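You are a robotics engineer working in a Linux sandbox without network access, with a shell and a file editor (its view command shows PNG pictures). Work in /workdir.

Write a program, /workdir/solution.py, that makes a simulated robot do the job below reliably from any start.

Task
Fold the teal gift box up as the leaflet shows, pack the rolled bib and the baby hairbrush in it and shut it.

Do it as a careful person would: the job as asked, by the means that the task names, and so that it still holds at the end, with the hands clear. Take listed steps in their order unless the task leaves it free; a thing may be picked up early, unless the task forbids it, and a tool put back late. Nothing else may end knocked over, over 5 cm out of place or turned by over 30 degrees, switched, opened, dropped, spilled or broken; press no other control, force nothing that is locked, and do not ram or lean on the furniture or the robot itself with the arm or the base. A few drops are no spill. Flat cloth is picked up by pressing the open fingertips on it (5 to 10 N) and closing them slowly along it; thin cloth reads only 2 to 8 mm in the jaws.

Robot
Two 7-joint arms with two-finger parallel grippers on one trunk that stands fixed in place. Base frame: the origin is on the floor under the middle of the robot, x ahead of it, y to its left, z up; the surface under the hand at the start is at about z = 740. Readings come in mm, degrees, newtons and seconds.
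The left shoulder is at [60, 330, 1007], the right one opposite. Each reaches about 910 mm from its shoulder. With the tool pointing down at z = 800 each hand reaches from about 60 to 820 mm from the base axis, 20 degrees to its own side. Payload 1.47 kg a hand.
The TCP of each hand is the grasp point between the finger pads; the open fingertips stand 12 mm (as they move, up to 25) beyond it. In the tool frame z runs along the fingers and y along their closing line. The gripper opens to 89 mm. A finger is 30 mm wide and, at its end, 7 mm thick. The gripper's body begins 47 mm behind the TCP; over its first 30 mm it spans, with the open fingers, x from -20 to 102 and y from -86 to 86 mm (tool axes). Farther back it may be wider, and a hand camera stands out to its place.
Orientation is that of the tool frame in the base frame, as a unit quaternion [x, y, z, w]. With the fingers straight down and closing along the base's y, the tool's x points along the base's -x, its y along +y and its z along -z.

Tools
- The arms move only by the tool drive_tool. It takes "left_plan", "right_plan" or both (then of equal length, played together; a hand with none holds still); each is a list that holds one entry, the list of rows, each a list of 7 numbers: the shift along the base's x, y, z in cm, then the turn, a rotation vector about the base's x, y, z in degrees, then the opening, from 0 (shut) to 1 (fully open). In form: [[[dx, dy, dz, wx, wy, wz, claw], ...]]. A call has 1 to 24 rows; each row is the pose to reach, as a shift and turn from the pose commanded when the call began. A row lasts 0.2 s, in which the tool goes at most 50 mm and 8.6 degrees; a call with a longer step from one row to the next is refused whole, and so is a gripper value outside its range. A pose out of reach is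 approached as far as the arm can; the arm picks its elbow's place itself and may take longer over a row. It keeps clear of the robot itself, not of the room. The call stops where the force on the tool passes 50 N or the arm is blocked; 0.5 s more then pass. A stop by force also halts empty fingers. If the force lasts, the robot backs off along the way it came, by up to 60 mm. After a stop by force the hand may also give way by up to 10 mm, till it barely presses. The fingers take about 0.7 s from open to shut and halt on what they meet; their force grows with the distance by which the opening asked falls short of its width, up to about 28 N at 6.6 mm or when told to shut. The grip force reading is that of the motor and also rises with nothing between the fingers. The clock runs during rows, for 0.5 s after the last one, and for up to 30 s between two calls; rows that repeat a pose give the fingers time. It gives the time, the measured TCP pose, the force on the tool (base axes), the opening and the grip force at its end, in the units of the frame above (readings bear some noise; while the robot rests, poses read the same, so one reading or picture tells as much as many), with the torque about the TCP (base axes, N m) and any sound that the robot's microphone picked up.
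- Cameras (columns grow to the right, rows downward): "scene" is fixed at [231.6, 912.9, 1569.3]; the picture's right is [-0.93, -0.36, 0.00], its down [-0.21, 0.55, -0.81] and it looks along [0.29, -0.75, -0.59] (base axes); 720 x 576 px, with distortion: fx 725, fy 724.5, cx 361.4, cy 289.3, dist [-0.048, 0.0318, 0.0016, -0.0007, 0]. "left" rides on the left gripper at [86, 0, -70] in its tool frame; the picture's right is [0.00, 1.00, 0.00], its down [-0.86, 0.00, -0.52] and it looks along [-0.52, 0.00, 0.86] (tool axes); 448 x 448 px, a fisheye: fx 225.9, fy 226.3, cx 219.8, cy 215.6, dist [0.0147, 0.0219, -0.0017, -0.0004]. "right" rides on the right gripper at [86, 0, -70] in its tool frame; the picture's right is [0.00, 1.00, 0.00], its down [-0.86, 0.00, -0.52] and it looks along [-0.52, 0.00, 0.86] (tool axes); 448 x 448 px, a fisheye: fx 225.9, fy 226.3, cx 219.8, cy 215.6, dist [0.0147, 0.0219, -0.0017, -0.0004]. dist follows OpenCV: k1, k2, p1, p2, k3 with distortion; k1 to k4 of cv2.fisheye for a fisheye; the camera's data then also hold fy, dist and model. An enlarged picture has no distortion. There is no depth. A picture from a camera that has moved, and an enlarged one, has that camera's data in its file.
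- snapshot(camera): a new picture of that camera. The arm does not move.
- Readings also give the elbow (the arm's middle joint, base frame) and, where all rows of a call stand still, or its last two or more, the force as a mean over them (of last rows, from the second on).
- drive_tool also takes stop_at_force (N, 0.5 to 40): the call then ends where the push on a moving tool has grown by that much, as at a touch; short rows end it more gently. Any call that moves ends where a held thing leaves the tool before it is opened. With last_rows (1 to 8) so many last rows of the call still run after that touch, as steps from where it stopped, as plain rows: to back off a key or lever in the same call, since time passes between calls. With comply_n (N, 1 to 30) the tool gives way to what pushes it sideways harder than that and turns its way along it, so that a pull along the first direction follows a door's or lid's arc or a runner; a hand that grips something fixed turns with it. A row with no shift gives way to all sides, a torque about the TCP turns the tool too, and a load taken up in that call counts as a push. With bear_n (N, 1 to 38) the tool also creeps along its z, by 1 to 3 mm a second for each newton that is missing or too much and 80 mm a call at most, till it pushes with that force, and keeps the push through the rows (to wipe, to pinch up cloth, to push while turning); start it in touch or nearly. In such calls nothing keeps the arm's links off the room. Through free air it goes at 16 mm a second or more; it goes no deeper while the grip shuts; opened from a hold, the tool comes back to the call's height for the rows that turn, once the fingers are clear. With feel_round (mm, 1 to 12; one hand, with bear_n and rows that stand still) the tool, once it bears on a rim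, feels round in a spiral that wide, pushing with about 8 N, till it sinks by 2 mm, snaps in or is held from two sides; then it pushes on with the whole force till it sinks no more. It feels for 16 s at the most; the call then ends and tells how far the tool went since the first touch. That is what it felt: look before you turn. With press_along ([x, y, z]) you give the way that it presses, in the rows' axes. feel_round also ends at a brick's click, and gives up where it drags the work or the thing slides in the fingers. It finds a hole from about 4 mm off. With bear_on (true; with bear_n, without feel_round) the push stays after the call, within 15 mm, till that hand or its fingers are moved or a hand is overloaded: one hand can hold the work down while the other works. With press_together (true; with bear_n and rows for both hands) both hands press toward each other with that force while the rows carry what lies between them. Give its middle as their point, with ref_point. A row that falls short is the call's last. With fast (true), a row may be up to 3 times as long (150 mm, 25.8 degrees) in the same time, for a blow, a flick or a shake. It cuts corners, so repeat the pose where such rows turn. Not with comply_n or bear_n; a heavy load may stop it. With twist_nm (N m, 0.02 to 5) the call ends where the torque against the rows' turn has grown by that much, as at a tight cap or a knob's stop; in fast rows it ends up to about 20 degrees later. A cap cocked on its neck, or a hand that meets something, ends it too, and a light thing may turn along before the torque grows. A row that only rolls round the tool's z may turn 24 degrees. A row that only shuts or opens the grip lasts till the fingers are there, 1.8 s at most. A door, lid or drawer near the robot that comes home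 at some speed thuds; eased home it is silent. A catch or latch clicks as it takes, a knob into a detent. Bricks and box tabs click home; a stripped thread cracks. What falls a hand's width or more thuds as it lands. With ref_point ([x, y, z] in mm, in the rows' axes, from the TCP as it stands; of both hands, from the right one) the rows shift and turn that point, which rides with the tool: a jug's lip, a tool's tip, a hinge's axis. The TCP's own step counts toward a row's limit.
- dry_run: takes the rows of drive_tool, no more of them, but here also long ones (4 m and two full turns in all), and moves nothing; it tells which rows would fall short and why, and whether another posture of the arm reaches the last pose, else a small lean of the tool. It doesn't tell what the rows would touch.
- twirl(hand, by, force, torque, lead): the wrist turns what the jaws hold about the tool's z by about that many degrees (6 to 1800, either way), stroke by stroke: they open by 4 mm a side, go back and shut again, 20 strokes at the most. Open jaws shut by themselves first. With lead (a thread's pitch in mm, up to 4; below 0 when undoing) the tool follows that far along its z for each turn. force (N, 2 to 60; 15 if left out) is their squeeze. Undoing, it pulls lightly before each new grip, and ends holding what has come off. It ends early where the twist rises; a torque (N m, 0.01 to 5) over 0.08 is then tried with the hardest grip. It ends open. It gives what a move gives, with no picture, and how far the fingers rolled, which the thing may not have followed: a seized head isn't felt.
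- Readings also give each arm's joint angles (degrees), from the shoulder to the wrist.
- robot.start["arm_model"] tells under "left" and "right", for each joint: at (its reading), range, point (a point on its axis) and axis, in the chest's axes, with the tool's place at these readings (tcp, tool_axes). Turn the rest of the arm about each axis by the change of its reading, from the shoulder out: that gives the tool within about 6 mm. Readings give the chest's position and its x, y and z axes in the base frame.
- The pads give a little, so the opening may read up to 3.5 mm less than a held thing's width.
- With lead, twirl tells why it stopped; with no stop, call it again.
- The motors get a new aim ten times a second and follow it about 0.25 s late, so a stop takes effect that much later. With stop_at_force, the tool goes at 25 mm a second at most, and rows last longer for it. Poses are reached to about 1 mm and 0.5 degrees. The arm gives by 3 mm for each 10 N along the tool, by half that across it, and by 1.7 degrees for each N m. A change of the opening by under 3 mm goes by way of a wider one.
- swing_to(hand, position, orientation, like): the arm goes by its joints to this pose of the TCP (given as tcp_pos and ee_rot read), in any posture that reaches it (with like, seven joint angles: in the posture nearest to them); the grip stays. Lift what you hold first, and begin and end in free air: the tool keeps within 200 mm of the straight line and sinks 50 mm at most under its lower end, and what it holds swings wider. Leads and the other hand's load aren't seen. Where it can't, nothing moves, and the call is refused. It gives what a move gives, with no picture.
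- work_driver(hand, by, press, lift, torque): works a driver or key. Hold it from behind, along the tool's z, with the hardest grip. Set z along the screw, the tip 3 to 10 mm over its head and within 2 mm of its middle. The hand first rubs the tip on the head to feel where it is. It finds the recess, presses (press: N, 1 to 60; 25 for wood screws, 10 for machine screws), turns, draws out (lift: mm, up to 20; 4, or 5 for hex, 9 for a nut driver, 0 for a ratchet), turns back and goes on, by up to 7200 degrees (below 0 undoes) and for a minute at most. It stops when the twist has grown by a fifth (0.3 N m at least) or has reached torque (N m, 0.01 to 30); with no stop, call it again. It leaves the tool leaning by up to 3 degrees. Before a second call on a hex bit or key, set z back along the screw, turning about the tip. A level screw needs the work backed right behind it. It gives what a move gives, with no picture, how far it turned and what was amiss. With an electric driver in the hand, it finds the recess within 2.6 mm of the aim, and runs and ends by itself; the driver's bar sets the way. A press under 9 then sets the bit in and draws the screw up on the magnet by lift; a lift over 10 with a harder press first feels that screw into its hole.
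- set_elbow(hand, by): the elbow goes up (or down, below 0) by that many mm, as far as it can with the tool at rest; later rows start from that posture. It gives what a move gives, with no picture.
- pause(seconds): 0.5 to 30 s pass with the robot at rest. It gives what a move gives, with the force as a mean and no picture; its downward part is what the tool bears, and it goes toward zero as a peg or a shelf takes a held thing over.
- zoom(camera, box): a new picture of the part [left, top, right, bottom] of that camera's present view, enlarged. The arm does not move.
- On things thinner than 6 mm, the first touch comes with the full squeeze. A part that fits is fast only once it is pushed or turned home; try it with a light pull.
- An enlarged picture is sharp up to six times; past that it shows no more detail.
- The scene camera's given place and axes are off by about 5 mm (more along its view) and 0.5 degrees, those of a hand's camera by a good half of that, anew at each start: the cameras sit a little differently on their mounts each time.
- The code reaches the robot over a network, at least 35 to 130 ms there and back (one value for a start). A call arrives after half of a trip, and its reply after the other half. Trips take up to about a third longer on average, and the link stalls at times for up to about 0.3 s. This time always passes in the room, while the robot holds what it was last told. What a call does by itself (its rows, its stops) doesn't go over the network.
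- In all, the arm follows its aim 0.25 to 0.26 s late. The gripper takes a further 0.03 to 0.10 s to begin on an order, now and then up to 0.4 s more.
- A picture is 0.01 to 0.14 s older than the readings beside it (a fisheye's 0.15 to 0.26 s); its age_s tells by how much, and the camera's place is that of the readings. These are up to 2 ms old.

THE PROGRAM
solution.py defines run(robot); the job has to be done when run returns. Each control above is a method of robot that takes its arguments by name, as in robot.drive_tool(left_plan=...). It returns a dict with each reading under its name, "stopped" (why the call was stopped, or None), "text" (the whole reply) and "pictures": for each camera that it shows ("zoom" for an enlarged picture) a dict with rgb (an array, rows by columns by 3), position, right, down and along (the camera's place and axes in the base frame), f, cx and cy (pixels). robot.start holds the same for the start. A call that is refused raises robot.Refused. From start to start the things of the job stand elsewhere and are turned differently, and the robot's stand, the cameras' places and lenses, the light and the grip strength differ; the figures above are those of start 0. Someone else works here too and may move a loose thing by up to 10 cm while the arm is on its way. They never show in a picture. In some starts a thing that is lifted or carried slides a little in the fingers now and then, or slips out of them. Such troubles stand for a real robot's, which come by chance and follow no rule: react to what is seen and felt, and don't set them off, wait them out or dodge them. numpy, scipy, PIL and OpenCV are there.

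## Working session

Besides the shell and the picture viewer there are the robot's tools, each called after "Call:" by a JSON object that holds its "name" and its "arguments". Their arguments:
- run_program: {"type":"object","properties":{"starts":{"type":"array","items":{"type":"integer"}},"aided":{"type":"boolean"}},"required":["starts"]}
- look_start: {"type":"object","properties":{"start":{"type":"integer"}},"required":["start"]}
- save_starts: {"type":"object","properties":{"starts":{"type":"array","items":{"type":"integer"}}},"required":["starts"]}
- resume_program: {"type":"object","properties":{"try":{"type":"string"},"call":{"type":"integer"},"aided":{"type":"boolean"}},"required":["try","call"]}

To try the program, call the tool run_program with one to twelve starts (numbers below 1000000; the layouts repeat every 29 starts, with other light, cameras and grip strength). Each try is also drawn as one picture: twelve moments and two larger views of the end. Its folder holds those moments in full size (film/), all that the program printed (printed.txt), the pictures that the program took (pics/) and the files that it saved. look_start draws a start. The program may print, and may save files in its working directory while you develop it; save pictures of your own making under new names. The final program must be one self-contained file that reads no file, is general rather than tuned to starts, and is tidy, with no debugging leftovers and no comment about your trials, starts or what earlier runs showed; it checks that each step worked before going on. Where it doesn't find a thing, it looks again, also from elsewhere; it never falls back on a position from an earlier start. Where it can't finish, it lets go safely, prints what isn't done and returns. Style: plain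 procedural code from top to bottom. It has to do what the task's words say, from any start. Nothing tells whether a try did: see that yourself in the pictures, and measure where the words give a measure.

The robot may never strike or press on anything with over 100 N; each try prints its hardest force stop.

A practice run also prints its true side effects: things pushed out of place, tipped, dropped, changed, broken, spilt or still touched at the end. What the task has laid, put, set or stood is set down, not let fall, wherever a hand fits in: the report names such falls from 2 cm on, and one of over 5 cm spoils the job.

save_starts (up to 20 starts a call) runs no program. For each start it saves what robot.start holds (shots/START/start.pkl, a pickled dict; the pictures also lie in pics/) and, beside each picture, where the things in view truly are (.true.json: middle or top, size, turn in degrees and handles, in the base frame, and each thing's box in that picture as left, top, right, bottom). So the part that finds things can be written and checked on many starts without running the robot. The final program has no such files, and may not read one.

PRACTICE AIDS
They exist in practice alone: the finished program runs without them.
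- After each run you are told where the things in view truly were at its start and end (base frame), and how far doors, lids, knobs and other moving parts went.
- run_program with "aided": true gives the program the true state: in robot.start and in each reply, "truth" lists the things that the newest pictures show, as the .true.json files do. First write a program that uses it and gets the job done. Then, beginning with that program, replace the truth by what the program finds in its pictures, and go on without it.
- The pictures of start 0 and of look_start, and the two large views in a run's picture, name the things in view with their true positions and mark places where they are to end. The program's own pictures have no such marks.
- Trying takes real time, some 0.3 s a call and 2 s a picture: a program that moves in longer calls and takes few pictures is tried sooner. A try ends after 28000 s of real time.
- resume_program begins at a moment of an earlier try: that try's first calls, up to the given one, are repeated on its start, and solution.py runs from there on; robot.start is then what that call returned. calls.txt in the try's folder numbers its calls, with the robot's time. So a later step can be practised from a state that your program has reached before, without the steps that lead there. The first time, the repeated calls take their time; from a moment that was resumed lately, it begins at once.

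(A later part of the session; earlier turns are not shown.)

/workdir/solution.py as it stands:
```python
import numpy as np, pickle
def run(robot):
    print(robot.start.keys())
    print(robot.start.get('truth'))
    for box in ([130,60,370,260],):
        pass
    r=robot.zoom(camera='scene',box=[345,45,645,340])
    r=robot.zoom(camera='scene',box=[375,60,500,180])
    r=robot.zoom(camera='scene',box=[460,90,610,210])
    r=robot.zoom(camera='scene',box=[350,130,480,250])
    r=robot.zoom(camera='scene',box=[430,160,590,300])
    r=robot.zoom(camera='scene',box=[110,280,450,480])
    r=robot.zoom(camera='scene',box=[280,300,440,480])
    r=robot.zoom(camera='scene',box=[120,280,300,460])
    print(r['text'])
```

Call:
{"name": "run_program", "arguments": {"starts": [5], "aided": true}}

```text
start 5: the program ran to its end; ended at 1 s after 8 calls; force stops 0; side effects: none; picture: runs/003_start5/film.png
truly, at the start (base frame, mm): teal gift box middle [625.0, -52.0, 741.0], turned 22.0 degrees; rolled bib middle [850.0, 233.0, 753.0], turned 38.0 degrees; teal gift box inside top [624.0, -51.0, 743.0], turned 22.0 degrees; baby hairbrush middle [832.0, -454.0, 752.0], turned -1.0 degrees; thumb nut middle [575.0, -634.0, 748.0], turned 90.0 degrees; thumb nut middle [575.0, -572.0, 748.0], turned 90.0 degrees; thumb nut middle [575.0, -696.0, 748.0], turned 90.0 degrees; thumb nut middle [575.0, -510.0, 748.0], turned 90.0 degrees; guide rail middle [538.0, -930.0, 748.0], turned -90.0 degrees
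truly, at the end (base frame, mm): teal gift box middle [625.0, -52.0, 741.0], turned 22.0 degrees; rolled bib middle [850.0, 233.0, 753.0], turned 38.0 degrees; teal gift box inside top [624.0, -51.0, 743.0], turned 22.0 degrees; baby hairbrush middle [832.0, -454.0, 752.0], turned -1.0 degrees; thumb nut middle [575.0, -634.0, 748.0], turned 90.0 degrees; thumb nut middle [575.0, -572.0, 748.0], turned 90.0 degrees; thumb nut middle [575.0, -696.0, 748.0], turned 90.0 degrees; thumb nut middle [575.0, -510.0, 748.0], turned 90.0 degrees; guide rail middle [538.0, -930.0, 748.0], turned -90.0 degrees
dict_keys(['stopped', 'text', 'time_s', 'left_tcp_pos', 'left_ee_rot', 'left_force', 'left_ft_torque', 'left_grip_width', 'left_grip_force', 'left_joint angles', 'left_elbow', 'right_tcp_pos', 'right_ee_rot', 'right_force', 'right_ft_torque', 'right_grip_width', 'right_grip_force', 'right_joint angles', 'right_elbow', 'chest position', 'chest axes', 'truth', 'pictures', 'arm_model'])
[{'name': 'teal gift box', 'centre': [625.0, -52.0, 741.0], 'size': [193.0, 153.0, 3.0], 'yaw': 22.0, 'tilt': 0, 'foot_top_z': [740.0, 743.0]}, {'name': 'rolled bib', 'centre': [850.0, 233.0, 753.0], 'size': [131.0, 47.0, 25.0], 'yaw': 38.0, 'tilt': 0, 'foot_top_z': [740.0, 765.0]}, {'name': 'teal gift box inside', 'top': [624.0, -51.0, 743.0], 'size': [166.0, 116.0], 'yaw': 22.0}, {'name': 'baby hairbrush', 'centre': [832.0, -454.0, 752.0], 'size': [136.0, 42.0, 25.0], 'yaw': -1.0, 'tilt': 0, 'foot_top_z': [740.0, 765.0]}, {'name': 'thumb nut', 'centre': [575.0, -634.0, 748.0], 'size': [28.0, 28.0, 17.0], 'yaw': 90.0, 'tilt': 0, 'foot_top_z': [740.0, 757.0]}, {'name': 'thumb nut', 'centre': [575.0, -572.0, 748.0], 'size': [28.0, 28.0, 17.0], 'yaw': 90.0, 'tilt': 0, 'foot_top_z': [740.0, 757.0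]}, {'name': 'thumb nut', 'centre': [575.0, -696.0, 748.0], 'size': [28.0, 28.0, 17.0], 'yaw': 90.0, 'tilt': 0, 'foot_top_z': [740.0, 757.0]}, {'name': 'thumb nut', 'centre': [575.0, -510.0, 748.0], 'size': [28.0, 28.0, 17.0], 'yaw': 90.0, 'tilt': 0, 'foot_top_z': [740.0, 757.0]}, {'name': 'guide rail', 'centre': [538.0, -930.0, 748.0], 'size': [340.0, 16.0, 16.0], 'yaw': -90.0, 'tilt': 0, 'foot_top_z': [740.0, 756.0]}]
3.19 times; it has an f, cx and cy of its own
```

```bash
cd /workdir; ls -R runs/003_start5; cat runs/003_start5/calls.txt; python3 -c "
import cv2,glob,numpy as np
for f in sorted(glob.glob('runs/003_start5/pics/*.png')): print(f,cv2.imread(f).shape)
"
```

```text
runs/003_start5:
calls.txt
film
film.png
pics
printed.txt
solution.py

runs/003_start5/film:
00_0s.png
01_0s.png
02_0s.png
03_0s.png
04_0s.png
05_0s.png
06_1s.png
07_1s.png
08_1s.png
09_1s.png
10_1s.png
11_1s.png

runs/003_start5/pics:
000_left.json
000_left.png
000_right.json
000_right.png
000_scene.json
000_scene.png
001_zoom.json
001_zoom.png
002_zoom.json
002_zoom.png
003_zoom.json
003_zoom.png
004_zoom.json
004_zoom.png
005_zoom.json
005_zoom.png
006_zoom.json
006_zoom.png
007_zoom.json
007_zoom.png
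008_zoom.json
008_zoom.png
1 0.1 s zoom
2 0.1 s zoom
3 0.2 s zoom
4 0.3 s zoom
5 0.3 s zoom
6 0.4 s zoom
7 0.5 s zoom
8 0.6 s zoom
runs/003_start5/pics/000_left.png (448, 448, 3)
runs/003_start5/pics/000_right.png (448, 448, 3)
runs/003_start5/pics/000_scene.png (576, 720, 3)
runs/003_start5/pics/001_zoom.png (579, 720, 3)
runs/003_start5/pics/002_zoom.png (579, 720, 3)
runs/003_start5/pics/003_zoom.png (579, 720, 3)
runs/003_start5/pics/004_zoom.png (579, 720, 3)
runs/003_start5/pics/005_zoom.png (579, 720, 3)
runs/003_start5/pics/006_zoom.png (579, 720, 3)
runs/003_start5/pics/007_zoom.png (579, 720, 3)
runs/003_start5/pics/008_zoom.png (579, 720, 3)
```

View /workdir/runs/003_start5/pics/001_zoom.png

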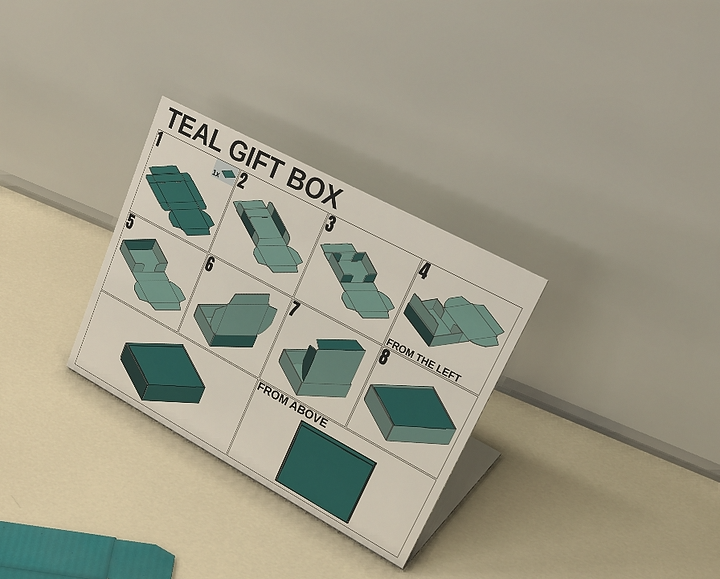

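View /workdir/runs/003_start5/pics/006_zoom.png

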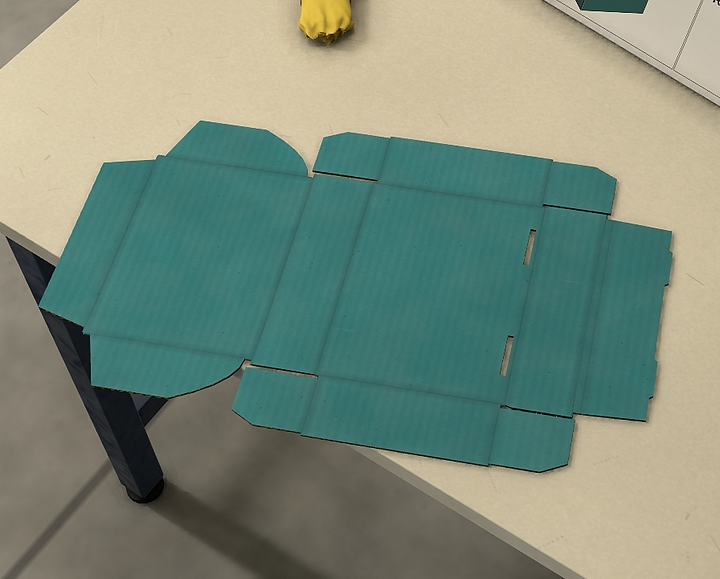

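```bash
cd /workdir; python3 -c "
import cv2,glob,numpy as np
I=[cv2.imread(f'runs/003_start5/pics/00{i}_zoom.png') for i in (2,3,4,5)]
cv2.imwrite('tmp/a.png',np.vstack([np.hstack(I[:2]),np.hstack(I[2:])]))
"
```

```text
(no output)
```

View /workdir/tmp/a.png

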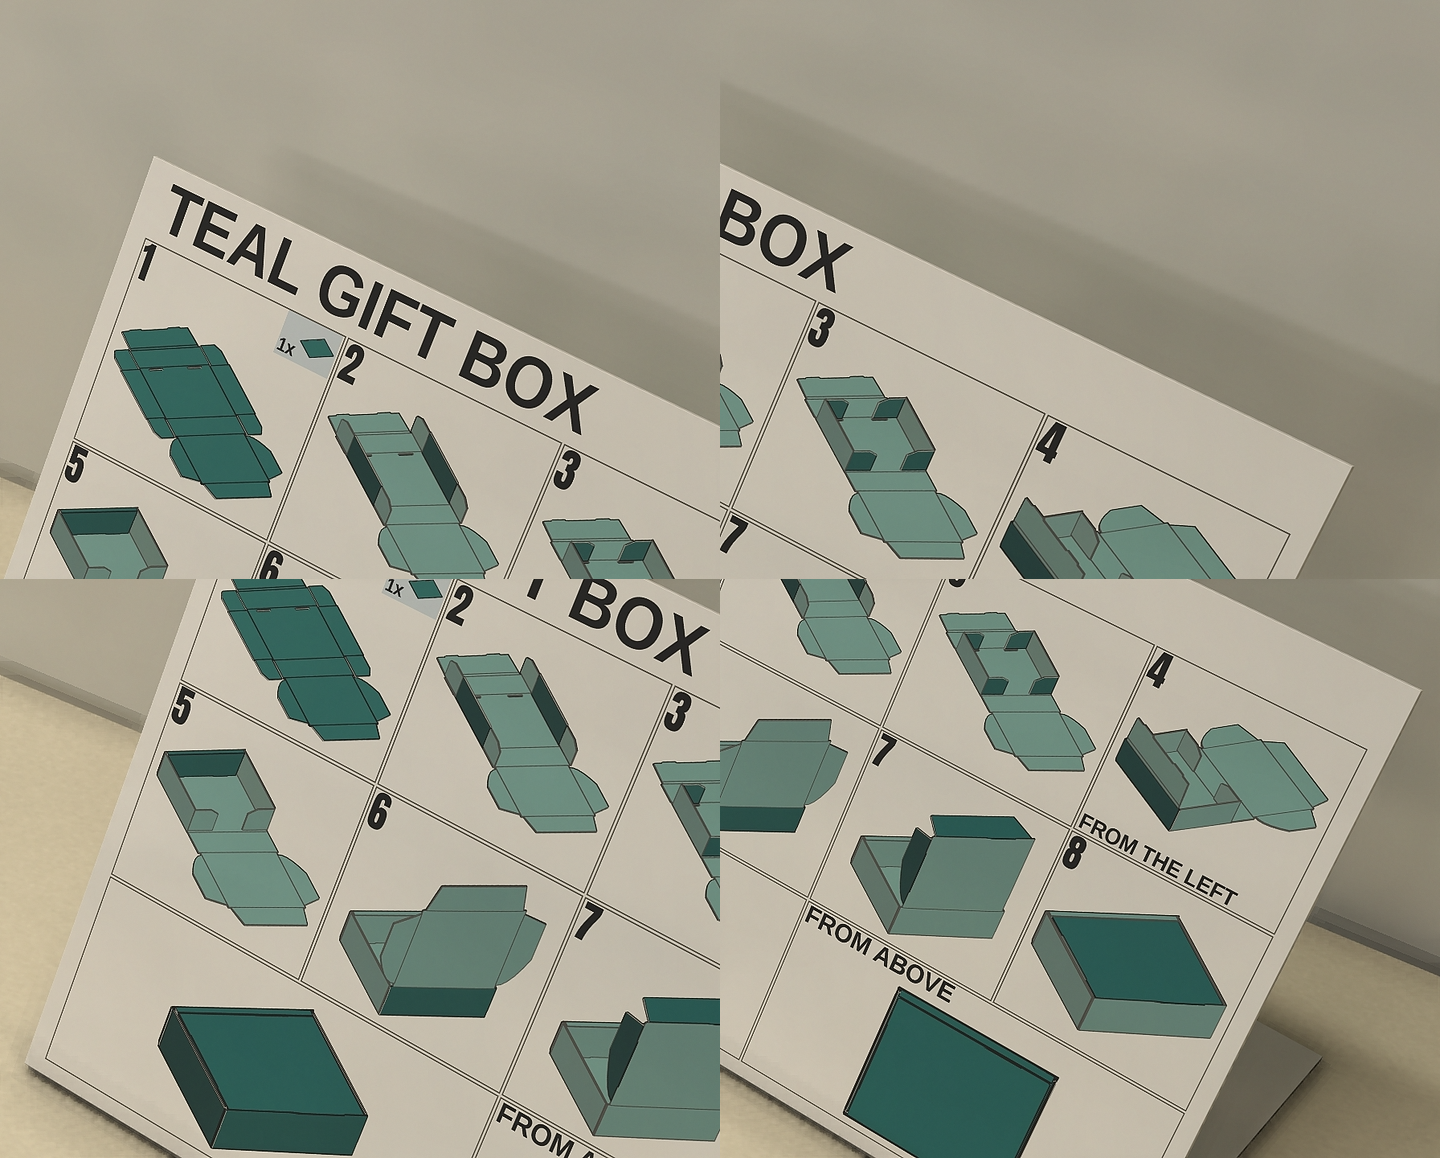

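```bash
cd /workdir; mkdir -p dev; cat > dev/lib0.py <<'E'
import numpy as np, time, pickle, cv2
from scipy.spatial.transform import Rotation as Rot, Slerp
np.set_printoptions(precision=1, suppress=True, linewidth=200)
HANDS=('left','right')
class S: pass
def init(robot):
    S.robot=robot; S.last=robot.start
    S.cmd={h:[np.array(robot.start[h+'_tcp_pos'],float),Rot.from_quat(robot.start[h+'_ee_rot']),min(1,robot.start[h+'_grip_width']/89.)] for h in HANDS}
def meas(h,r=None):
    r=r or S.last
    return np.array(r[h+'_tcp_pos'],float),Rot.from_quat(r[h+'_ee_rot'])
def tool(z,y):
    z=np.array(z,float);z/=np.linalg.norm(z);y=np.array(y,float);y=y-z*(y@z);y/=np.linalg.norm(y)
    return Rot.from_matrix(np.column_stack([np.cross(y,z),y,z]))
def go(step=40,rstep=8,hold=0,**kw):
    tg={h:kw.pop(h) for h in HANDS if h in kw}
    n=1
    for h,(p,R,g) in tg.items():
        p0,R0,g0=S.cmd[h]
        p=p0 if p is None else np.array(p,float);R=R0 if R is None else R;g=g0 if g is None else g
        tg[h]=(p,R,g)
        n=max(n,int(np.ceil(np.linalg.norm(p-p0)/step)),int(np.ceil(np.degrees((R*R0.inv()).magnitude())/rstep)))
    paths={}
    for h,(p,R,g) in tg.items():
        p0,R0,g0=S.cmd[h];w=(R*R0.inv()).as_rotvec()
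        paths[h]=[(p0+(p-p0)*t,Rot.from_rotvec(w*t)*R0,g) for t in list(np.arange(1,n+1)/n)+[1]*hold]
    return play(paths,**kw)
def play(paths,**kw):
    n=len(next(iter(paths.values())))
    for i in range(0,n,24):
        a={}
        for h,P in paths.items():
            p0,R0,_=S.cmd[h]
            a[h+'_plan']=[[[*map(float,(p-p0)/10),*map(float,np.degrees((R*R0.inv()).as_rotvec())),float(g)] for p,R,g in P[i:i+24]]]
        r=S.robot.drive_tool(**a,**kw);S.last=r
        for h,P in paths.items():
            S.cmd[h]=list(P[i:i+24][-1])
            if r['stopped']: S.cmd[h][:2]=meas(h)
        if r['stopped']:
            print('stopped:',r['stopped']);break
    return r
def proj(c,P):
    P=np.atleast_2d(np.array(P,float))-np.array(c['position'])
    x,y,z=P@np.array(c['right']),P@np.array(c['down']),P@np.array(c['along'])
    m=c.get('model');d=c.get('dist')
    if m=='fisheye':
        r=np.hypot(x,y)+1e-9;t=np.arctan2(r,z);td=t*(1+d[0]*t**2+d[1]*t**4+d[2]*t**6+d[3]*t**8)
        a,b=x/r*td,y/r*td
    else:
        a,b=x/z,y/z
        if d is not None:
            r2=a*a+b*b;k=1+d[0]*r2+d[1]*r2**2+d[4]*r2**3
            a,b=a*k+2*d[2]*a*b+d[3]*(r2+2*a*a),b*k+d[2]*(r2+2*b*b)+2*d[3]*a*b
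    return np.column_stack([c['f']*a+c['cx'],c.get('fy',c['f'])*b+c['cy']])
def zoomat(c,P,half,cam='scene'):
    u,v=proj(c,P)[0];s=c['f']*half/np.linalg.norm(np.array(P)-c['position'])
    H,W=c['rgb'].shape[:2]
    return S.robot.zoom(camera=cam,box=[int(max(0,u-s*W/H)),int(max(0,v-s)),int(min(W,u+s*W/H)),int(min(H,v+s))])
E
cat > dev/e.py <<'E'
def run(robot):
    init(robot)
    c=robot.start['pictures']['scene']
    P=np.array([450,0,900.])
    v=P-c['position'];v[2]=0;v/=np.linalg.norm(v)
    t0=time.time()
    # tool horizontal so that the scene camera sees the closing plane face on
    a=(P-c['position']);a/=np.linalg.norm(a)
    z=np.array([0,0,-1.]);z=z-a*(z@a)
    R=tool(z,np.cross(z,-a))
    print(R.as_matrix())
    r=go(left=(P,R,1))
    print(r['text']);print(r['pictures'].keys(),r.get('truth'))
    for g in (1,.5,0):
        r=go(left=(None,None,g),hold=3);print(r['left_grip_width'])
        zoomat(c,P-R.apply([0,0,60]),130)
    R2=R*Rot.from_euler('z',-90,degrees=True)
    r=go(left=(P,R2,0));print(r['text'])
    zoomat(c,P-R.apply([0,0,60]),130)
    r=go(left=(P,R2,1),hold=3)
    zoomat(c,P-R.apply([0,0,60]),130)
E
cat dev/lib0.py dev/e.py > solution.py
```

```text
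(no output)
```

Call:
{"name": "run_program", "arguments": {"starts": [8], "aided": true}}

```text
start 8: the program ran to its end; ended at 13 s after 11 calls; force stops 0; side effects: none; picture: runs/004_start8/film.png
truly, at the start (base frame, mm): teal gift box middle [615.0, 3.0, 741.0], turned 30.0 degrees; rolled bib middle [571.0, 394.0, 753.0], turned -66.0 degrees; teal gift box inside top [614.0, 4.0, 743.0], turned 30.0 degrees; baby hairbrush middle [564.0, -323.0, 752.0], turned 150.0 degrees; teal gift box left lid wing middle [415.0, 123.0, 741.0], turned to 0.0 degrees (shut 90.0, open 0.0); teal gift box lid flap middle [467.0, 258.0, 741.0], turned to 0.0 degrees (shut 90.0, open 0.0); teal gift box lid middle [514.0, 177.0, 741.0], turned to -0.0 degrees (shut 90.0, open 0.0); teal gift box left back ear middle [457.0, 30.0, 741.0], turned to 0.0 degrees (shut 90.0, open 0.0); teal gift box back wall middle [563.0, 92.0, 741.0], turned to -0.0 degrees (shut 90.0, open 0.0); teal gift box right lid wing middle [609.0, 236.0, 741.0], turned to 0.0 degrees (shut 90.0, open 0.0); teal gift box left front ear middle [560.0, -148.0, 741.0], turned to -0.0 degrees (shut 90.0, open 0.0); teal gift box left side middle [508.0, -59.0, 741.0], turned to 0.0 degrees (shut 90.0, open 0.0); teal gift box right back ear middle [670.0, 153.0, 741.0], turned to 0.0 degrees (shut 90.0, open 0.0); teal gift box front wall middle [667.0, -86.0, 741.0], turned to -0.0 degrees (shut 90.0, open 0.0); teal gift box wall top middle [682.0, -112.0, 741.0], turned to -0.0 degrees (shut 90.0, open 0.0); teal gift box inner wall middle [696.0, -138.0, 741.0], turned to -0.0 degrees (shut 90.0, open 0.0)
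truly, at the end (base frame, mm): teal gift box middle [615.0, 3.0, 741.0], turned 30.0 degrees; rolled bib middle [571.0, 394.0, 753.0], turned -66.0 degrees; teal gift box inside top [614.0, 4.0, 743.0], turned 30.0 degrees; baby hairbrush middle [564.0, -323.0, 752.0], turned 150.0 degrees; teal gift box left back ear middle [457.0, 30.0, 741.0], turned to 0.0 degrees (shut 90.0, open 0.0); teal gift box left side middle [508.0, -59.0, 741.0], turned to 0.0 degrees (shut 90.0, open 0.0); teal gift box left lid wing middle [415.0, 123.0, 741.0], turned to 0.0 degrees (shut 90.0, open 0.0); teal gift box back wall middle [563.0, 92.0, 741.0], turned to -0.0 degrees (shut 90.0, open 0.0); teal gift box lid middle [514.0, 177.0, 741.0], turned to -0.0 degrees (shut 90.0, open 0.0); teal gift box left front ear middle [560.0, -148.0, 741.0], turned to -0.0 degrees (shut 90.0, open 0.0); teal gift box lid flap middle [467.0, 258.0, 741.0], turned to 0.0 degrees (shut 90.0, open 0.0); teal gift box front wall middle [667.0, -86.0, 741.0], turned to -0.0 degrees (shut 90.0, open 0.0); teal gift box right back ear middle [670.0, 153.0, 741.0], turned to 0.0 degrees (shut 90.0, open 0.0); teal gift box wall top middle [682.0, -112.0, 741.0], turned to -0.0 degrees (shut 90.0, open 0.0); teal gift box right lid wing middle [609.0, 236.0, 741.0], turned to 0.0 degrees (shut 90.0, open 0.0); teal gift box right side middle [721.0, 65.0, 741.0], turned to 0.0 degrees (shut 90.0, open 0.0)
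truly, parts that move: teal gift box left lid wing turns from 90 (shut) to 0 (open) degrees: 0 at the start, 0 to 0 on the way, 0 at the end; teal gift box lid flap turns from 90 (shut) to 0 (open) degrees: 0 at the start, 0 to 0 on the way, 0 at the end; teal gift box lid turns from 90 (shut) to 0 (open) degrees: -0 at the start, -0 to -0 on the way, -0 at the end; teal gift box left back ear turns from 90 (shut) to 0 (open) degrees: 0 at the start, 0 to 0 on the way, 0 at the end; teal gift box back wall turns from 90 (shut) to 0 (open) degrees: -0 at the start, -0 to -0 on the way, -0 at the end; teal gift box right lid wing turns from 90 (shut) to 0 (open) degrees: 0 at the start, 0 to 0 on the way, 0 at the end; teal gift box left front ear turns from 90 (shut) to 0 (open) degrees: -0 at the start, -0 to -0 on the way, -0 at the end; teal gift box left side turns from 90 (shut) to 0 (open) degrees: 0 at the start, 0 to 0 on the way, 0 at the end
41.0], 'moves': 'turns', 'axis': [0.86, 0.5, 0.0], 'pivot': [550.0, 115.0, 741.0], 'now': -0.0, 'shut_open': [90.0, 0.0]}, {'name': 'teal gift box left front ear', 'centre': [560.0, -148.0, 741.0], 'handles': [[580.0, -162.0, 741.0]], 'moves': 'turns', 'axis': [-0.86, -0.5, 0.0], 'pivot': [545.0, -123.0, 741.0], 'now': -0.0, 'shut_open': [90.0, 0.0]}, {'name': 'teal gift box lid flap', 'centre': [467.0, 258.0, 741.0], 'handles': [[459.0, 271.0, 741.0]], 'moves': 'turns', 'axis': [0.86, 0.5, 0.0], 'pivot': [478.0, 239.0, 741.0], 'now': 0.0, 'shut_open': [90.0, 0.0]}, {'name': 'teal gift box front wall', 'centre': [667.0, -86.0, 741.0], 'moves': 'turns', 'axis': [-0.86, -0.5, 0.0], 'pivot': [653.0, -63.0, 741.0], 'now': -0.0, 'shut_open': [90.0, 0.0]}, {'name': 'teal gift box right back ear', 'centre': [670.0, 153.0, 741.0],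 'handles': [[655.0, 171.0, 741.0]], 'moves': 'turns', 'axis': [0.86, 0.5, 0.0], 'pivot': [685.0, 128.0, 741.0], 'now': 0.0, 'shut_open': [90.0, 0.0]}, {'name': 'teal gift box wall top', 'centre': [682.0, -112.0, 741.0], 'moves': 'turns', 'axis': [-0.86, -0.5, 0.0], 'pivot': [680.0, -109.0, 741.0], 'now': -0.0, 'shut_open': [90.0, 0.0]}, {'name': 'teal gift box right lid wing', 'centre': [609.0, 236.0, 741.0], 'handles': [[617.0, 255.0, 741.0]], 'moves': 'turns', 'axis': [0.5, -0.86, 0.0], 'pivot': [593.0, 223.0, 741.0], 'now': 0.0, 'shut_open': [90.0, 0.0]}, {'name': 'teal gift box right side', 'centre': [721.0, 65.0, 741.0], 'moves': 'turns', 'axis': [0.5, -0.86, 0.0], 'pivot': [698.0, 51.0, 741.0], 'now': 0.0, 'shut_open': [90.0, 0.0]}]
88.6
44.3
0.0
time_s: 10.3
left_tcp_pos: [447.3, 19.7, 914.0]
left_ee_rot: [0.559, 0.795, 0.159, -0.171]
left_force: [0.1, -0.4, 1.2]
left_ft_torque: [0.0, 0.0, 0.03]
left_grip_width: 0.0
left_grip_force: 17.8
left_joint angles: [175.0, -62.8, -93.5, 85.2, -62.1, 116.1, -171.0]
left_elbow: [325.7, 299.6, 1137.5]
left hand out of reach, approached as far as the arm can: row 1 (row 1: the arm would meet the other arm; short by 1.0 mm and 4.0 degrees)
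right_tcp_pos: [423.7, -186.8, 1081.0]
right_ee_rot: [0.0, 1.0, 0.0, 0.0]
right_force: [0.2, -2.0, -0.1]
right_ft_torque: [0.0, 0.0, 0.01]
right_grip_width: 88.8
right_grip_force: 0.0
right_joint angles: [82.3, -28.1, -47.1, 114.7, -20.3, 85.5, -139.6]
right_elbow: [83.2, -440.9, 1282.2]
left joints allow a turn about the tool's z of: [0.0, -10.0]
chest position: [0.2, 0.1, 1007.0]
chest axes: [[1.0, 0.0, -0.0001], [0.0, 1.0, 0.0001], [0.0001, -0.0001, 1.0]]
```

```bash
cd /workdir; ls runs; ls runs/*start8/pics; cat runs/*start8/calls.txt
```

```text
003_start5
004_start8
000_left.json
000_left.png
000_right.json
000_right.png
000_scene.json
000_scene.png
004_zoom.json
004_zoom.png
006_zoom.json
006_zoom.png
008_zoom.json
008_zoom.png
010_zoom.json
010_zoom.png
013_zoom.json
013_zoom.png
1 4.1 s drive_tool
2 5.5 s drive_tool
3 5.6 s zoom
4 7.5 s drive_tool
5 7.6 s zoom
6 9.4 s drive_tool
7 9.5 s zoom
8 10.3 s drive_tool
9 10.4 s zoom
10 12.4 s drive_tool
11 12.5 s zoom
```

```bash
cd /workdir; head -c 1500 runs/004_start8/printed.txt; python3 -c "
import cv2,glob,numpy as np
I=[cv2.imread(f) for f in sorted(glob.glob('runs/004_start8/pics/*zoom.png'))]
I=[I[0],I[1],I[2],I[4]]
cv2.imwrite('tmp/a.png',np.vstack([np.hstack(I[:2]),np.hstack(I[2:])]))
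"
```

```text
[[-0.1  1.  -0.1]
 [ 0.9  0.1  0.5]
 [ 0.5  0.  -0.9]]
time_s: 4.1
left_tcp_pos: [447.9, 19.8, 913.9]
left_ee_rot: [0.586, 0.775, 0.153, -0.179]
left_force: [0.3, 0.6, -0.5]
left_ft_torque: [0.05, 0.03, -0.01]
left_grip_width: 88.6
left_grip_force: 0.1
left_joint angles: [175.5, -61.7, -95.0, 84.6, -60.9, 115.5, -175.7]
left_elbow: [324.2, 300.0, 1141.4]
left hand out of reach, approached as far as the arm can: row 11 (row 11: joint 1, 7 at its end (1 is at the shoulder); short by 24.0 mm and 8.0 degrees)
right_tcp_pos: [423.7, -186.8, 1081.1]
right_ee_rot: [0.0, 1.0, 0.0, 0.0]
right_force: [0.6, 0.4, 0.8]
right_ft_torque: [0.0, -0.01, 0.01]
right_grip_width: 88.8
right_grip_force: 0.0
right_joint angles: [82.3, -28.1, -47.1, 114.7, -20.3, 85.5, -139.6]
right_elbow: [82.6, -441.2, 1280.2]
left joints allow a turn about the tool's z of: [0.0, -350.0]
chest position: [0.1, 0.1, 1007.0]
chest axes: [[1.0, -0.0001, 0.0], [0.0001, 1.0, 0.0], [0.0, 0.0, 1.0]]
dict_keys([]) [{'name': 'teal gift box', 'centre': [615.0, 3.0, 741.0], 'size': [193.0, 153.0, 3.0], 'yaw': 30.0, 'tilt': 0, 'foot_top_z': [740.0, 743.0]}, {'name': 'rolled bib', 'centre': [571.0, 394.0, 753.0], 'size': [131.0, 47.0, 25.0], 'yaw': -66.0, 'tilt': 0, 'foot_top_z': [740.0, 765.0]}, {'name': 'teal gift box inside', 'top': [614.0, 4.0, 743.0], 'size': [166.0, 116.0], 'yaw': 30.0}, {'name': 'baby hairbrush', 'centre': [564.0, -323.0, 752.0], 'size': [136.0, 42.0, 25.0], 'yaw': 150.0, 'tilt': 0, 'foot_top_z': [740.0,
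```

View /workdir/tmp/a.png

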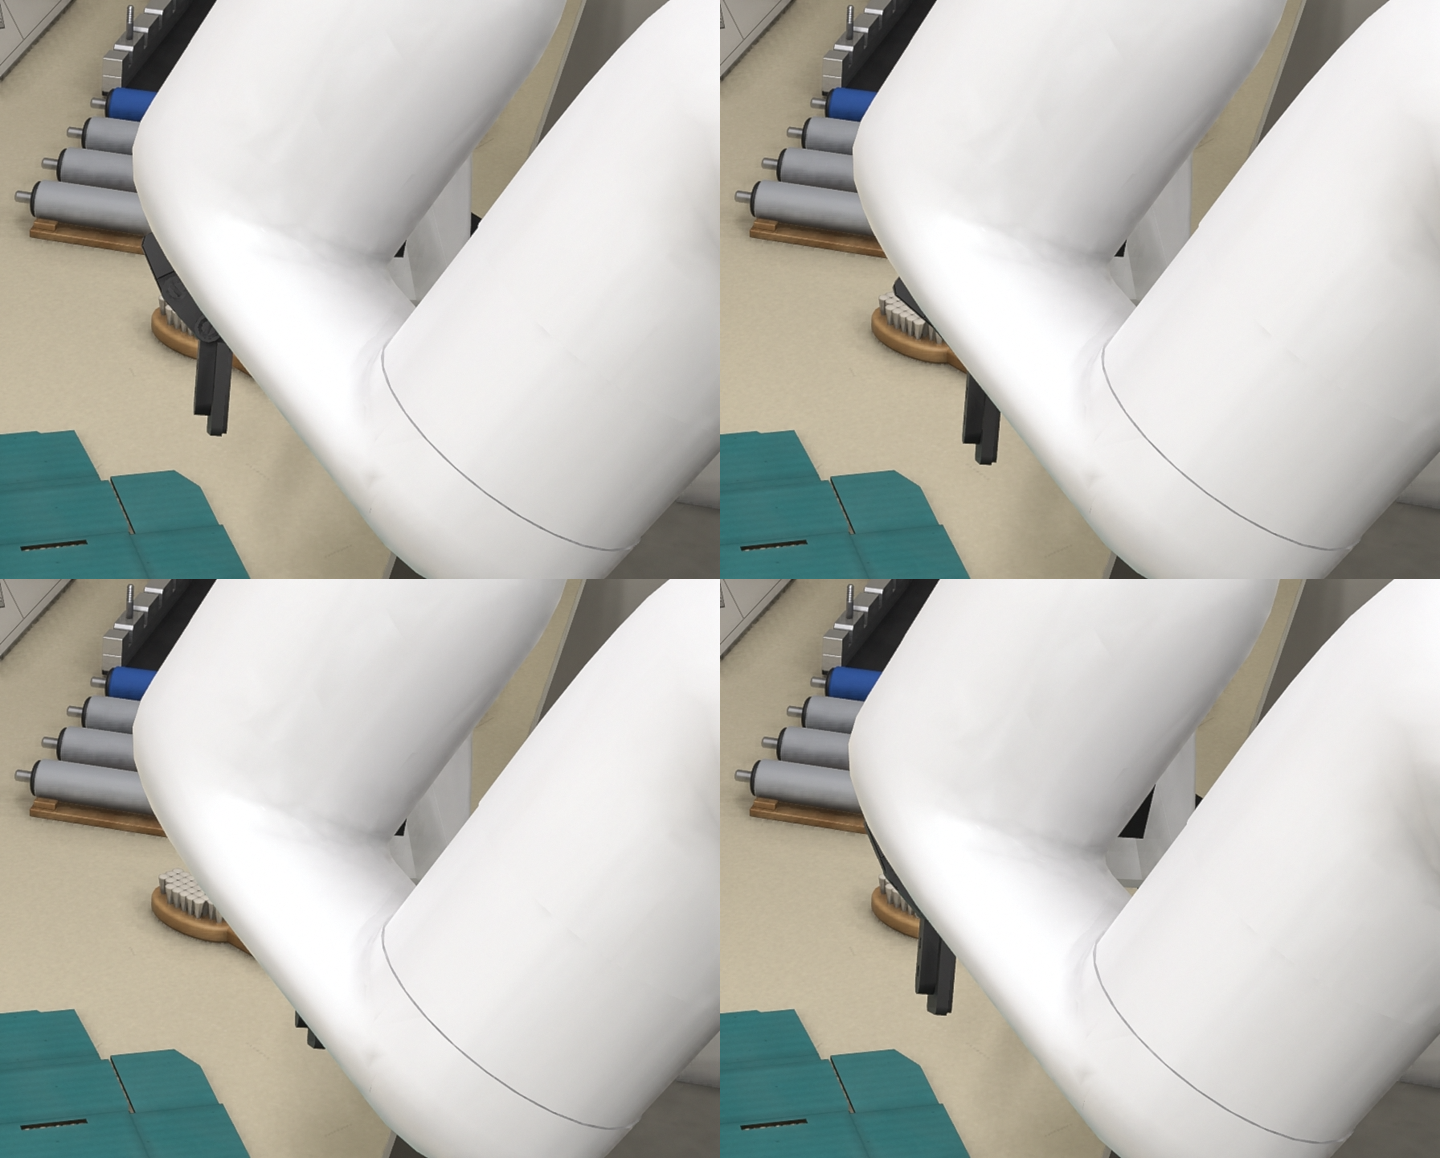

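```bash
cd /workdir; cat >> dev/lib0.py <<'E'
import builtins
def log(*a):
    with open('log.txt','a') as f: builtins.print(*a,file=f)
def swing(h,p,R,like=None):
    kw={} if like is None else dict(like=list(map(float,like)))
    r=S.robot.swing_to(hand=h,position=list(map(float,p)),orientation=list(map(float,R.as_quat())),**kw);S.last=r
    S.cmd[h][:2]=[np.array(p,float),R]
    return r
def parts(r=None):
    r=r or S.last
    return {t['name'].replace('teal gift box ',''):t for t in r.get('truth',[])}
def angles(r=None):
    return {k:round(t['now']) for k,t in parts(r).items() if 'now' in t and abs(t['now'])>.4}
E
cat > dev/e.py <<'E'
def run(robot):
    init(robot)
    c=robot.start['pictures']['scene']
    P=np.array([700,250,1000.])
    a=(P-c['position']);a/=np.linalg.norm(a)
    z=np.cross([0,0,1.],a);z/=np.linalg.norm(z)
    R=tool(z,np.cross(z,a))
    go(left=((550,250,1050),None,1))
    r=swing('left',P,R);log(r['text'])
    for g in (1,.5,0):
        r=go(left=(None,None,g),hold=3);log(r['left_grip_width'])
        zoomat(c,P-R.apply([0,0,40]),100)
    zoomat(c,P-R.apply([0,0,100]),200)
    for s in (1,-1):
        try:
            R2=R*Rot.from_euler('z',s*90,degrees=True)
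            r=swing('left',P,R2);log(r['text'])
        except Exception as e: log(e);continue
        zoomat(c,P-R.apply([0,0,40]),100)
        zoomat(c,P-R.apply([0,0,100]),200)
        break
    pickle.dump((P,R.as_matrix(),R2.as_matrix()),open('p.pkl','wb'))
E
cat dev/lib0.py dev/e.py > solution.py
```

```text
(no output)
```

Call:
{"name": "run_program", "arguments": {"starts": [0]}}

```text
start 0: the program ran to its end; ended at 14 s after 12 calls; force stops 0; side effects: none; picture: runs/005_start0/film.png
truly, at the start (base frame, mm): teal gift box middle [609.0, -131.0, 741.0], turned -7.0 degrees; rolled bib middle [717.0, 280.0, 753.0], turned 29.0 degrees; teal gift box inside top [609.0, -130.0, 743.0], turned -7.0 degrees; baby hairbrush middle [629.0, -412.0, 752.0], turned 24.0 degrees; teal gift box left front ear middle [475.0, -218.0, 741.0], turned to -0.0 degrees (shut 90.0, open 0.0); teal gift box inner wall middle [590.0, -293.0, 741.0], turned to -0.0 degrees (shut 90.0, open 0.0); teal gift box wall top middle [593.0, -264.0, 741.0], turned to -0.0 degrees (shut 90.0, open 0.0); teal gift box front wall middle [597.0, -234.0, 741.0], turned to -0.0 degrees (shut 90.0, open 0.0); teal gift box left lid wing middle [522.0, 85.0, 741.0], turned to 0.0 degrees (shut 90.0, open 0.0); teal gift box left back ear middle [499.0, -15.0, 741.0], turned to 0.0 degrees (shut 90.0, open 0.0); teal gift box left side middle [487.0, -117.0, 741.0], turned to 0.0 degrees (shut 90.0, open 0.0); teal gift box lid middle [633.0, 68.0, 741.0], turned to 0.0 degrees (shut 90.0, open 0.0); thumb nut middle [525.0, -560.0, 748.0], turned 90.0 degrees; teal gift box back wall middle [622.0, -29.0, 741.0], turned to -0.0 degrees (shut 90.0, open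 0.0); teal gift box right front ear middle [719.0, -248.0, 741.0], turned to -0.0 degrees (shut 90.0, open 0.0); teal gift box lid flap middle [644.0, 161.0, 741.0], turned to 0.0 degrees (shut 90.0, open 0.0)
truly, at the end (base frame, mm): teal gift box middle [609.0, -131.0, 741.0], turned -7.0 degrees; rolled bib middle [717.0, 280.0, 753.0], turned 29.0 degrees; teal gift box inside top [609.0, -130.0, 743.0], turned -7.0 degrees; baby hairbrush middle [629.0, -412.0, 752.0], turned 24.0 degrees; teal gift box left front ear middle [475.0, -218.0, 741.0], turned to -0.0 degrees (shut 90.0, open 0.0); teal gift box lid flap middle [644.0, 161.0, 741.0], turned to 0.0 degrees (shut 90.0, open 0.0); teal gift box inner wall middle [590.0, -293.0, 741.0], turned to -0.0 degrees (shut 90.0, open 0.0); teal gift box wall top middle [593.0, -264.0, 741.0], turned to -0.0 degrees (shut 90.0, open 0.0); teal gift box front wall middle [597.0, -234.0, 741.0], turned to -0.0 degrees (shut 90.0, open 0.0); teal gift box lid middle [633.0, 68.0, 741.0], turned to 0.0 degrees (shut 90.0, open 0.0); teal gift box left side middle [487.0, -117.0, 741.0], turned to 0.0 degrees (shut 90.0, open 0.0); teal gift box right lid wing middle [745.0, 58.0, 741.0], turned to 0.0 degrees (shut 90.0, open 0.0); thumb nut middle [525.0, -560.0, 748.0], turned 90.0 degrees; teal gift box left lid wing middle [522.0, 85.0, 741.0], turned to 0.0 degrees (shut 90.0, open 0.0); teal gift box right front ear middle [719.0, -248.0, 741.0], turned to -0.0 degrees (shut 90.0, open 0.0); teal gift box back wall middle [622.0, -29.0, 741.0], turned to -0.0 degrees (shut 90.0, open 0.0)
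truly, parts that move: teal gift box left front ear turns from 90 (shut) to 0 (open) degrees: -0 at the start, -0 to -0 on the way, -0 at the end; teal gift box inner wall turns from 90 (shut) to 0 (open) degrees: -0 at the start, -0 to -0 on the way, -0 at the end; teal gift box wall top turns from 90 (shut) to 0 (open) degrees: -0 at the start, -0 to -0 on the way, -0 at the end; teal gift box front wall turns from 90 (shut) to 0 (open) degrees: -0 at the start, -0 to -0 on the way, -0 at the end; teal gift box left lid wing turns from 90 (shut) to 0 (open) degrees: 0 at the start, 0 to 0 on the way, 0 at the end; teal gift box left back ear turns from 90 (shut) to 0 (open) degrees: 0 at the start, 0 to 0 on the way, 0 at the end; teal gift box left side turns from 90 (shut) to 0 (open) degrees: 0 at the start, 0 to 0 on the way, 0 at the end; teal gift box lid turns from 90 (shut) to 0 (open) degrees: 0 at the start, 0 to 0 on the way, 0 at the end
```

```bash
cd /workdir; ls runs/005_start0 runs/005_start0/pics | tr '\n' ' '; grep -E 'joint|reach' runs/005_start0/log.txt; python3 -c "
import cv2,glob,numpy as np
I=[cv2.imread(f) for f in sorted(glob.glob('runs/005_start0/pics/*zoom.png'))]
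I=[I[0],I[2],I[3],I[5]]
cv2.imwrite('tmp/a.png',np.vstack([np.hstack(I[:2]),np.hstack(I[2:])]))
"
```

```text
runs/005_start0: calls.txt film film.png log.txt p.pkl pics printed.txt solution.py  runs/005_start0/pics: 000_left.json 000_left.png 000_right.json 000_right.png 000_scene.json 000_scene.png 005_zoom.json 005_zoom.png 007_zoom.json 007_zoom.png 009_zoom.json 009_zoom.png 010_zoom.json 010_zoom.png 013_zoom.json 013_zoom.png 014_zoom.json 014_zoom.png left_joint angles: [32.7, 22.7, -9.8, 114.5, -111.4, 66.6, 17.3]
right_joint angles: [75.1, -30.0, -62.2, 123.5, -27.5, 73.5, -155.2]
left_joint angles: [51.2, 25.6, -31.2, 114.0, -107.1, 59.6, -70.6]
right_joint angles: [75.1, -30.0, -62.2, 123.5, -27.5, 73.5, -155.2]
```

View /workdir/tmp/a.png

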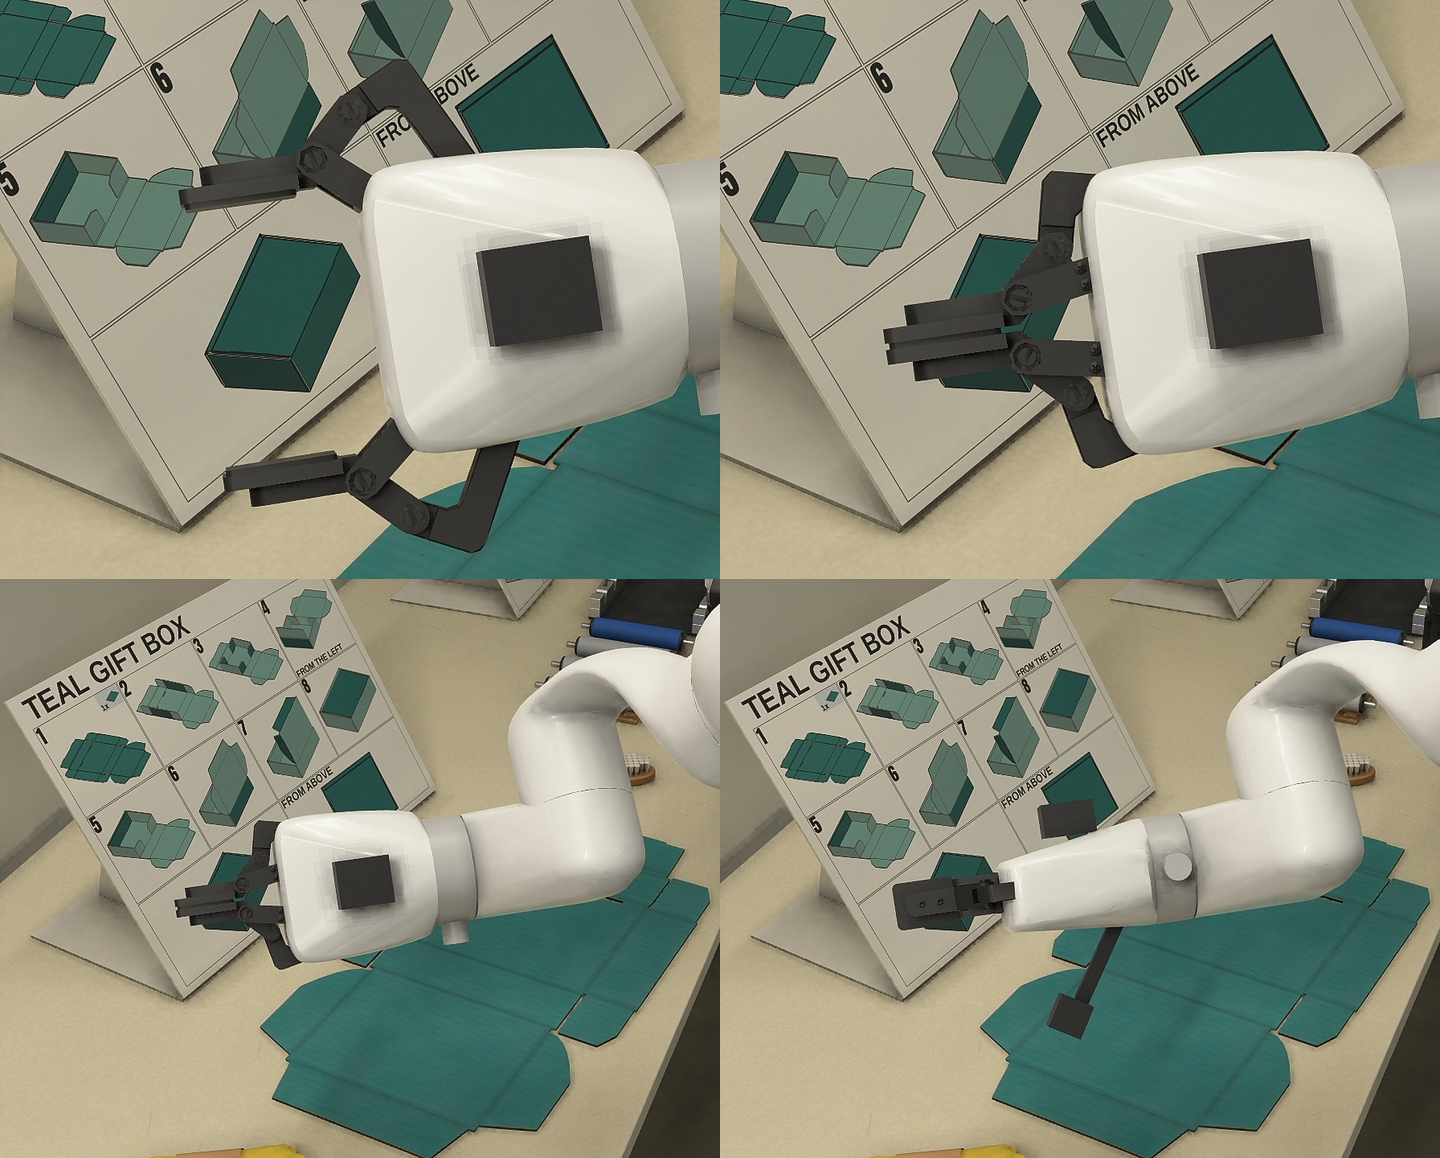

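```bash
cd /workdir; cat > dev/rect.py <<'E'
import sys,json,pickle,glob
exec(open('/workdir/dev/lib0.py').read())
def loadpic(f):
    c=json.load(open(f.replace('.png','.json')));c['rgb']=cv2.imread(f);return c
def rectify(c,O,U,V,ur,vr,s,grid=10,gain=1):
    u=np.arange(ur[0],ur[1],1/s);v=np.arange(vr[1],vr[0],-1/s)
    uu,vv=np.meshgrid(u,v)
    P=np.array(O)+uu.reshape(-1,1)*np.array(U)+vv.reshape(-1,1)*np.array(V)
    q=proj(c,P).astype(np.float32).reshape(*uu.shape,2)
    im=cv2.remap(c['rgb'],q[...,0],q[...,1],cv2.INTER_LINEAR)
    if gain!=1: im=(255*(im/255.)**gain).astype(np.uint8)
    if grid:
        ov=im.copy()
        for a in range(int(np.ceil(ur[0]/grid))*grid,int(ur[1]),grid):
            x=int((a-ur[0])*s);cv2.line(ov,(x,0),(x,im.shape[0]),(0,0,255) if a%(5*grid)==0 else (255,255,0),1)
        for a in range(int(np.ceil(vr[0]/grid))*grid,int(vr[1]),grid):
            y=int((vr[1]-a)*s);cv2.line(ov,(0,y),(im.shape[1],y),(0,0,255) if a%(5*grid)==0 else (255,255,0),1)
        im=cv2.addWeighted(im,.7,ov,.3,0)
        for a in range(int(np.ceil(ur[0]/grid/5))*grid*5,int(ur[1]),grid*5):cv2.putText(im,str(a),(int((a-ur[0])*s),12),0,.45,(0,0,255),1)
        for a in range(int(np.ceil(vr[0]/grid/5))*grid*5,int(vr[1]),grid*5):cv2.putText(im,str(a),(0,int((vr[1]-a)*s)),0,.45,(0,0,255),1)
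    return im
E
cat > tmp/a.py <<'E'
exec(open('/workdir/dev/rect.py').read())
P,R,R2=pickle.load(open('runs/005_start0/p.pkl','rb'))
F=sorted(glob.glob('runs/005_start0/pics/*zoom.png'))
C=[loadpic(f) for f in F]
a=rectify(C[0],P,R[:,2],R[:,1],(-110,40),(-95,95),4,gain=.55)
b=rectify(C[2],P,R[:,2],R[:,1],(-110,40),(-95,95),4,gain=.55)
c=rectify(C[4],P,R2[:,2],R2[:,0],(-130,40),(-75,115),4,gain=.55)
cv2.imwrite('tmp/a.png',np.hstack([a,b,c]))
E
python3 tmp/a.py
```

```text
(no output)
```

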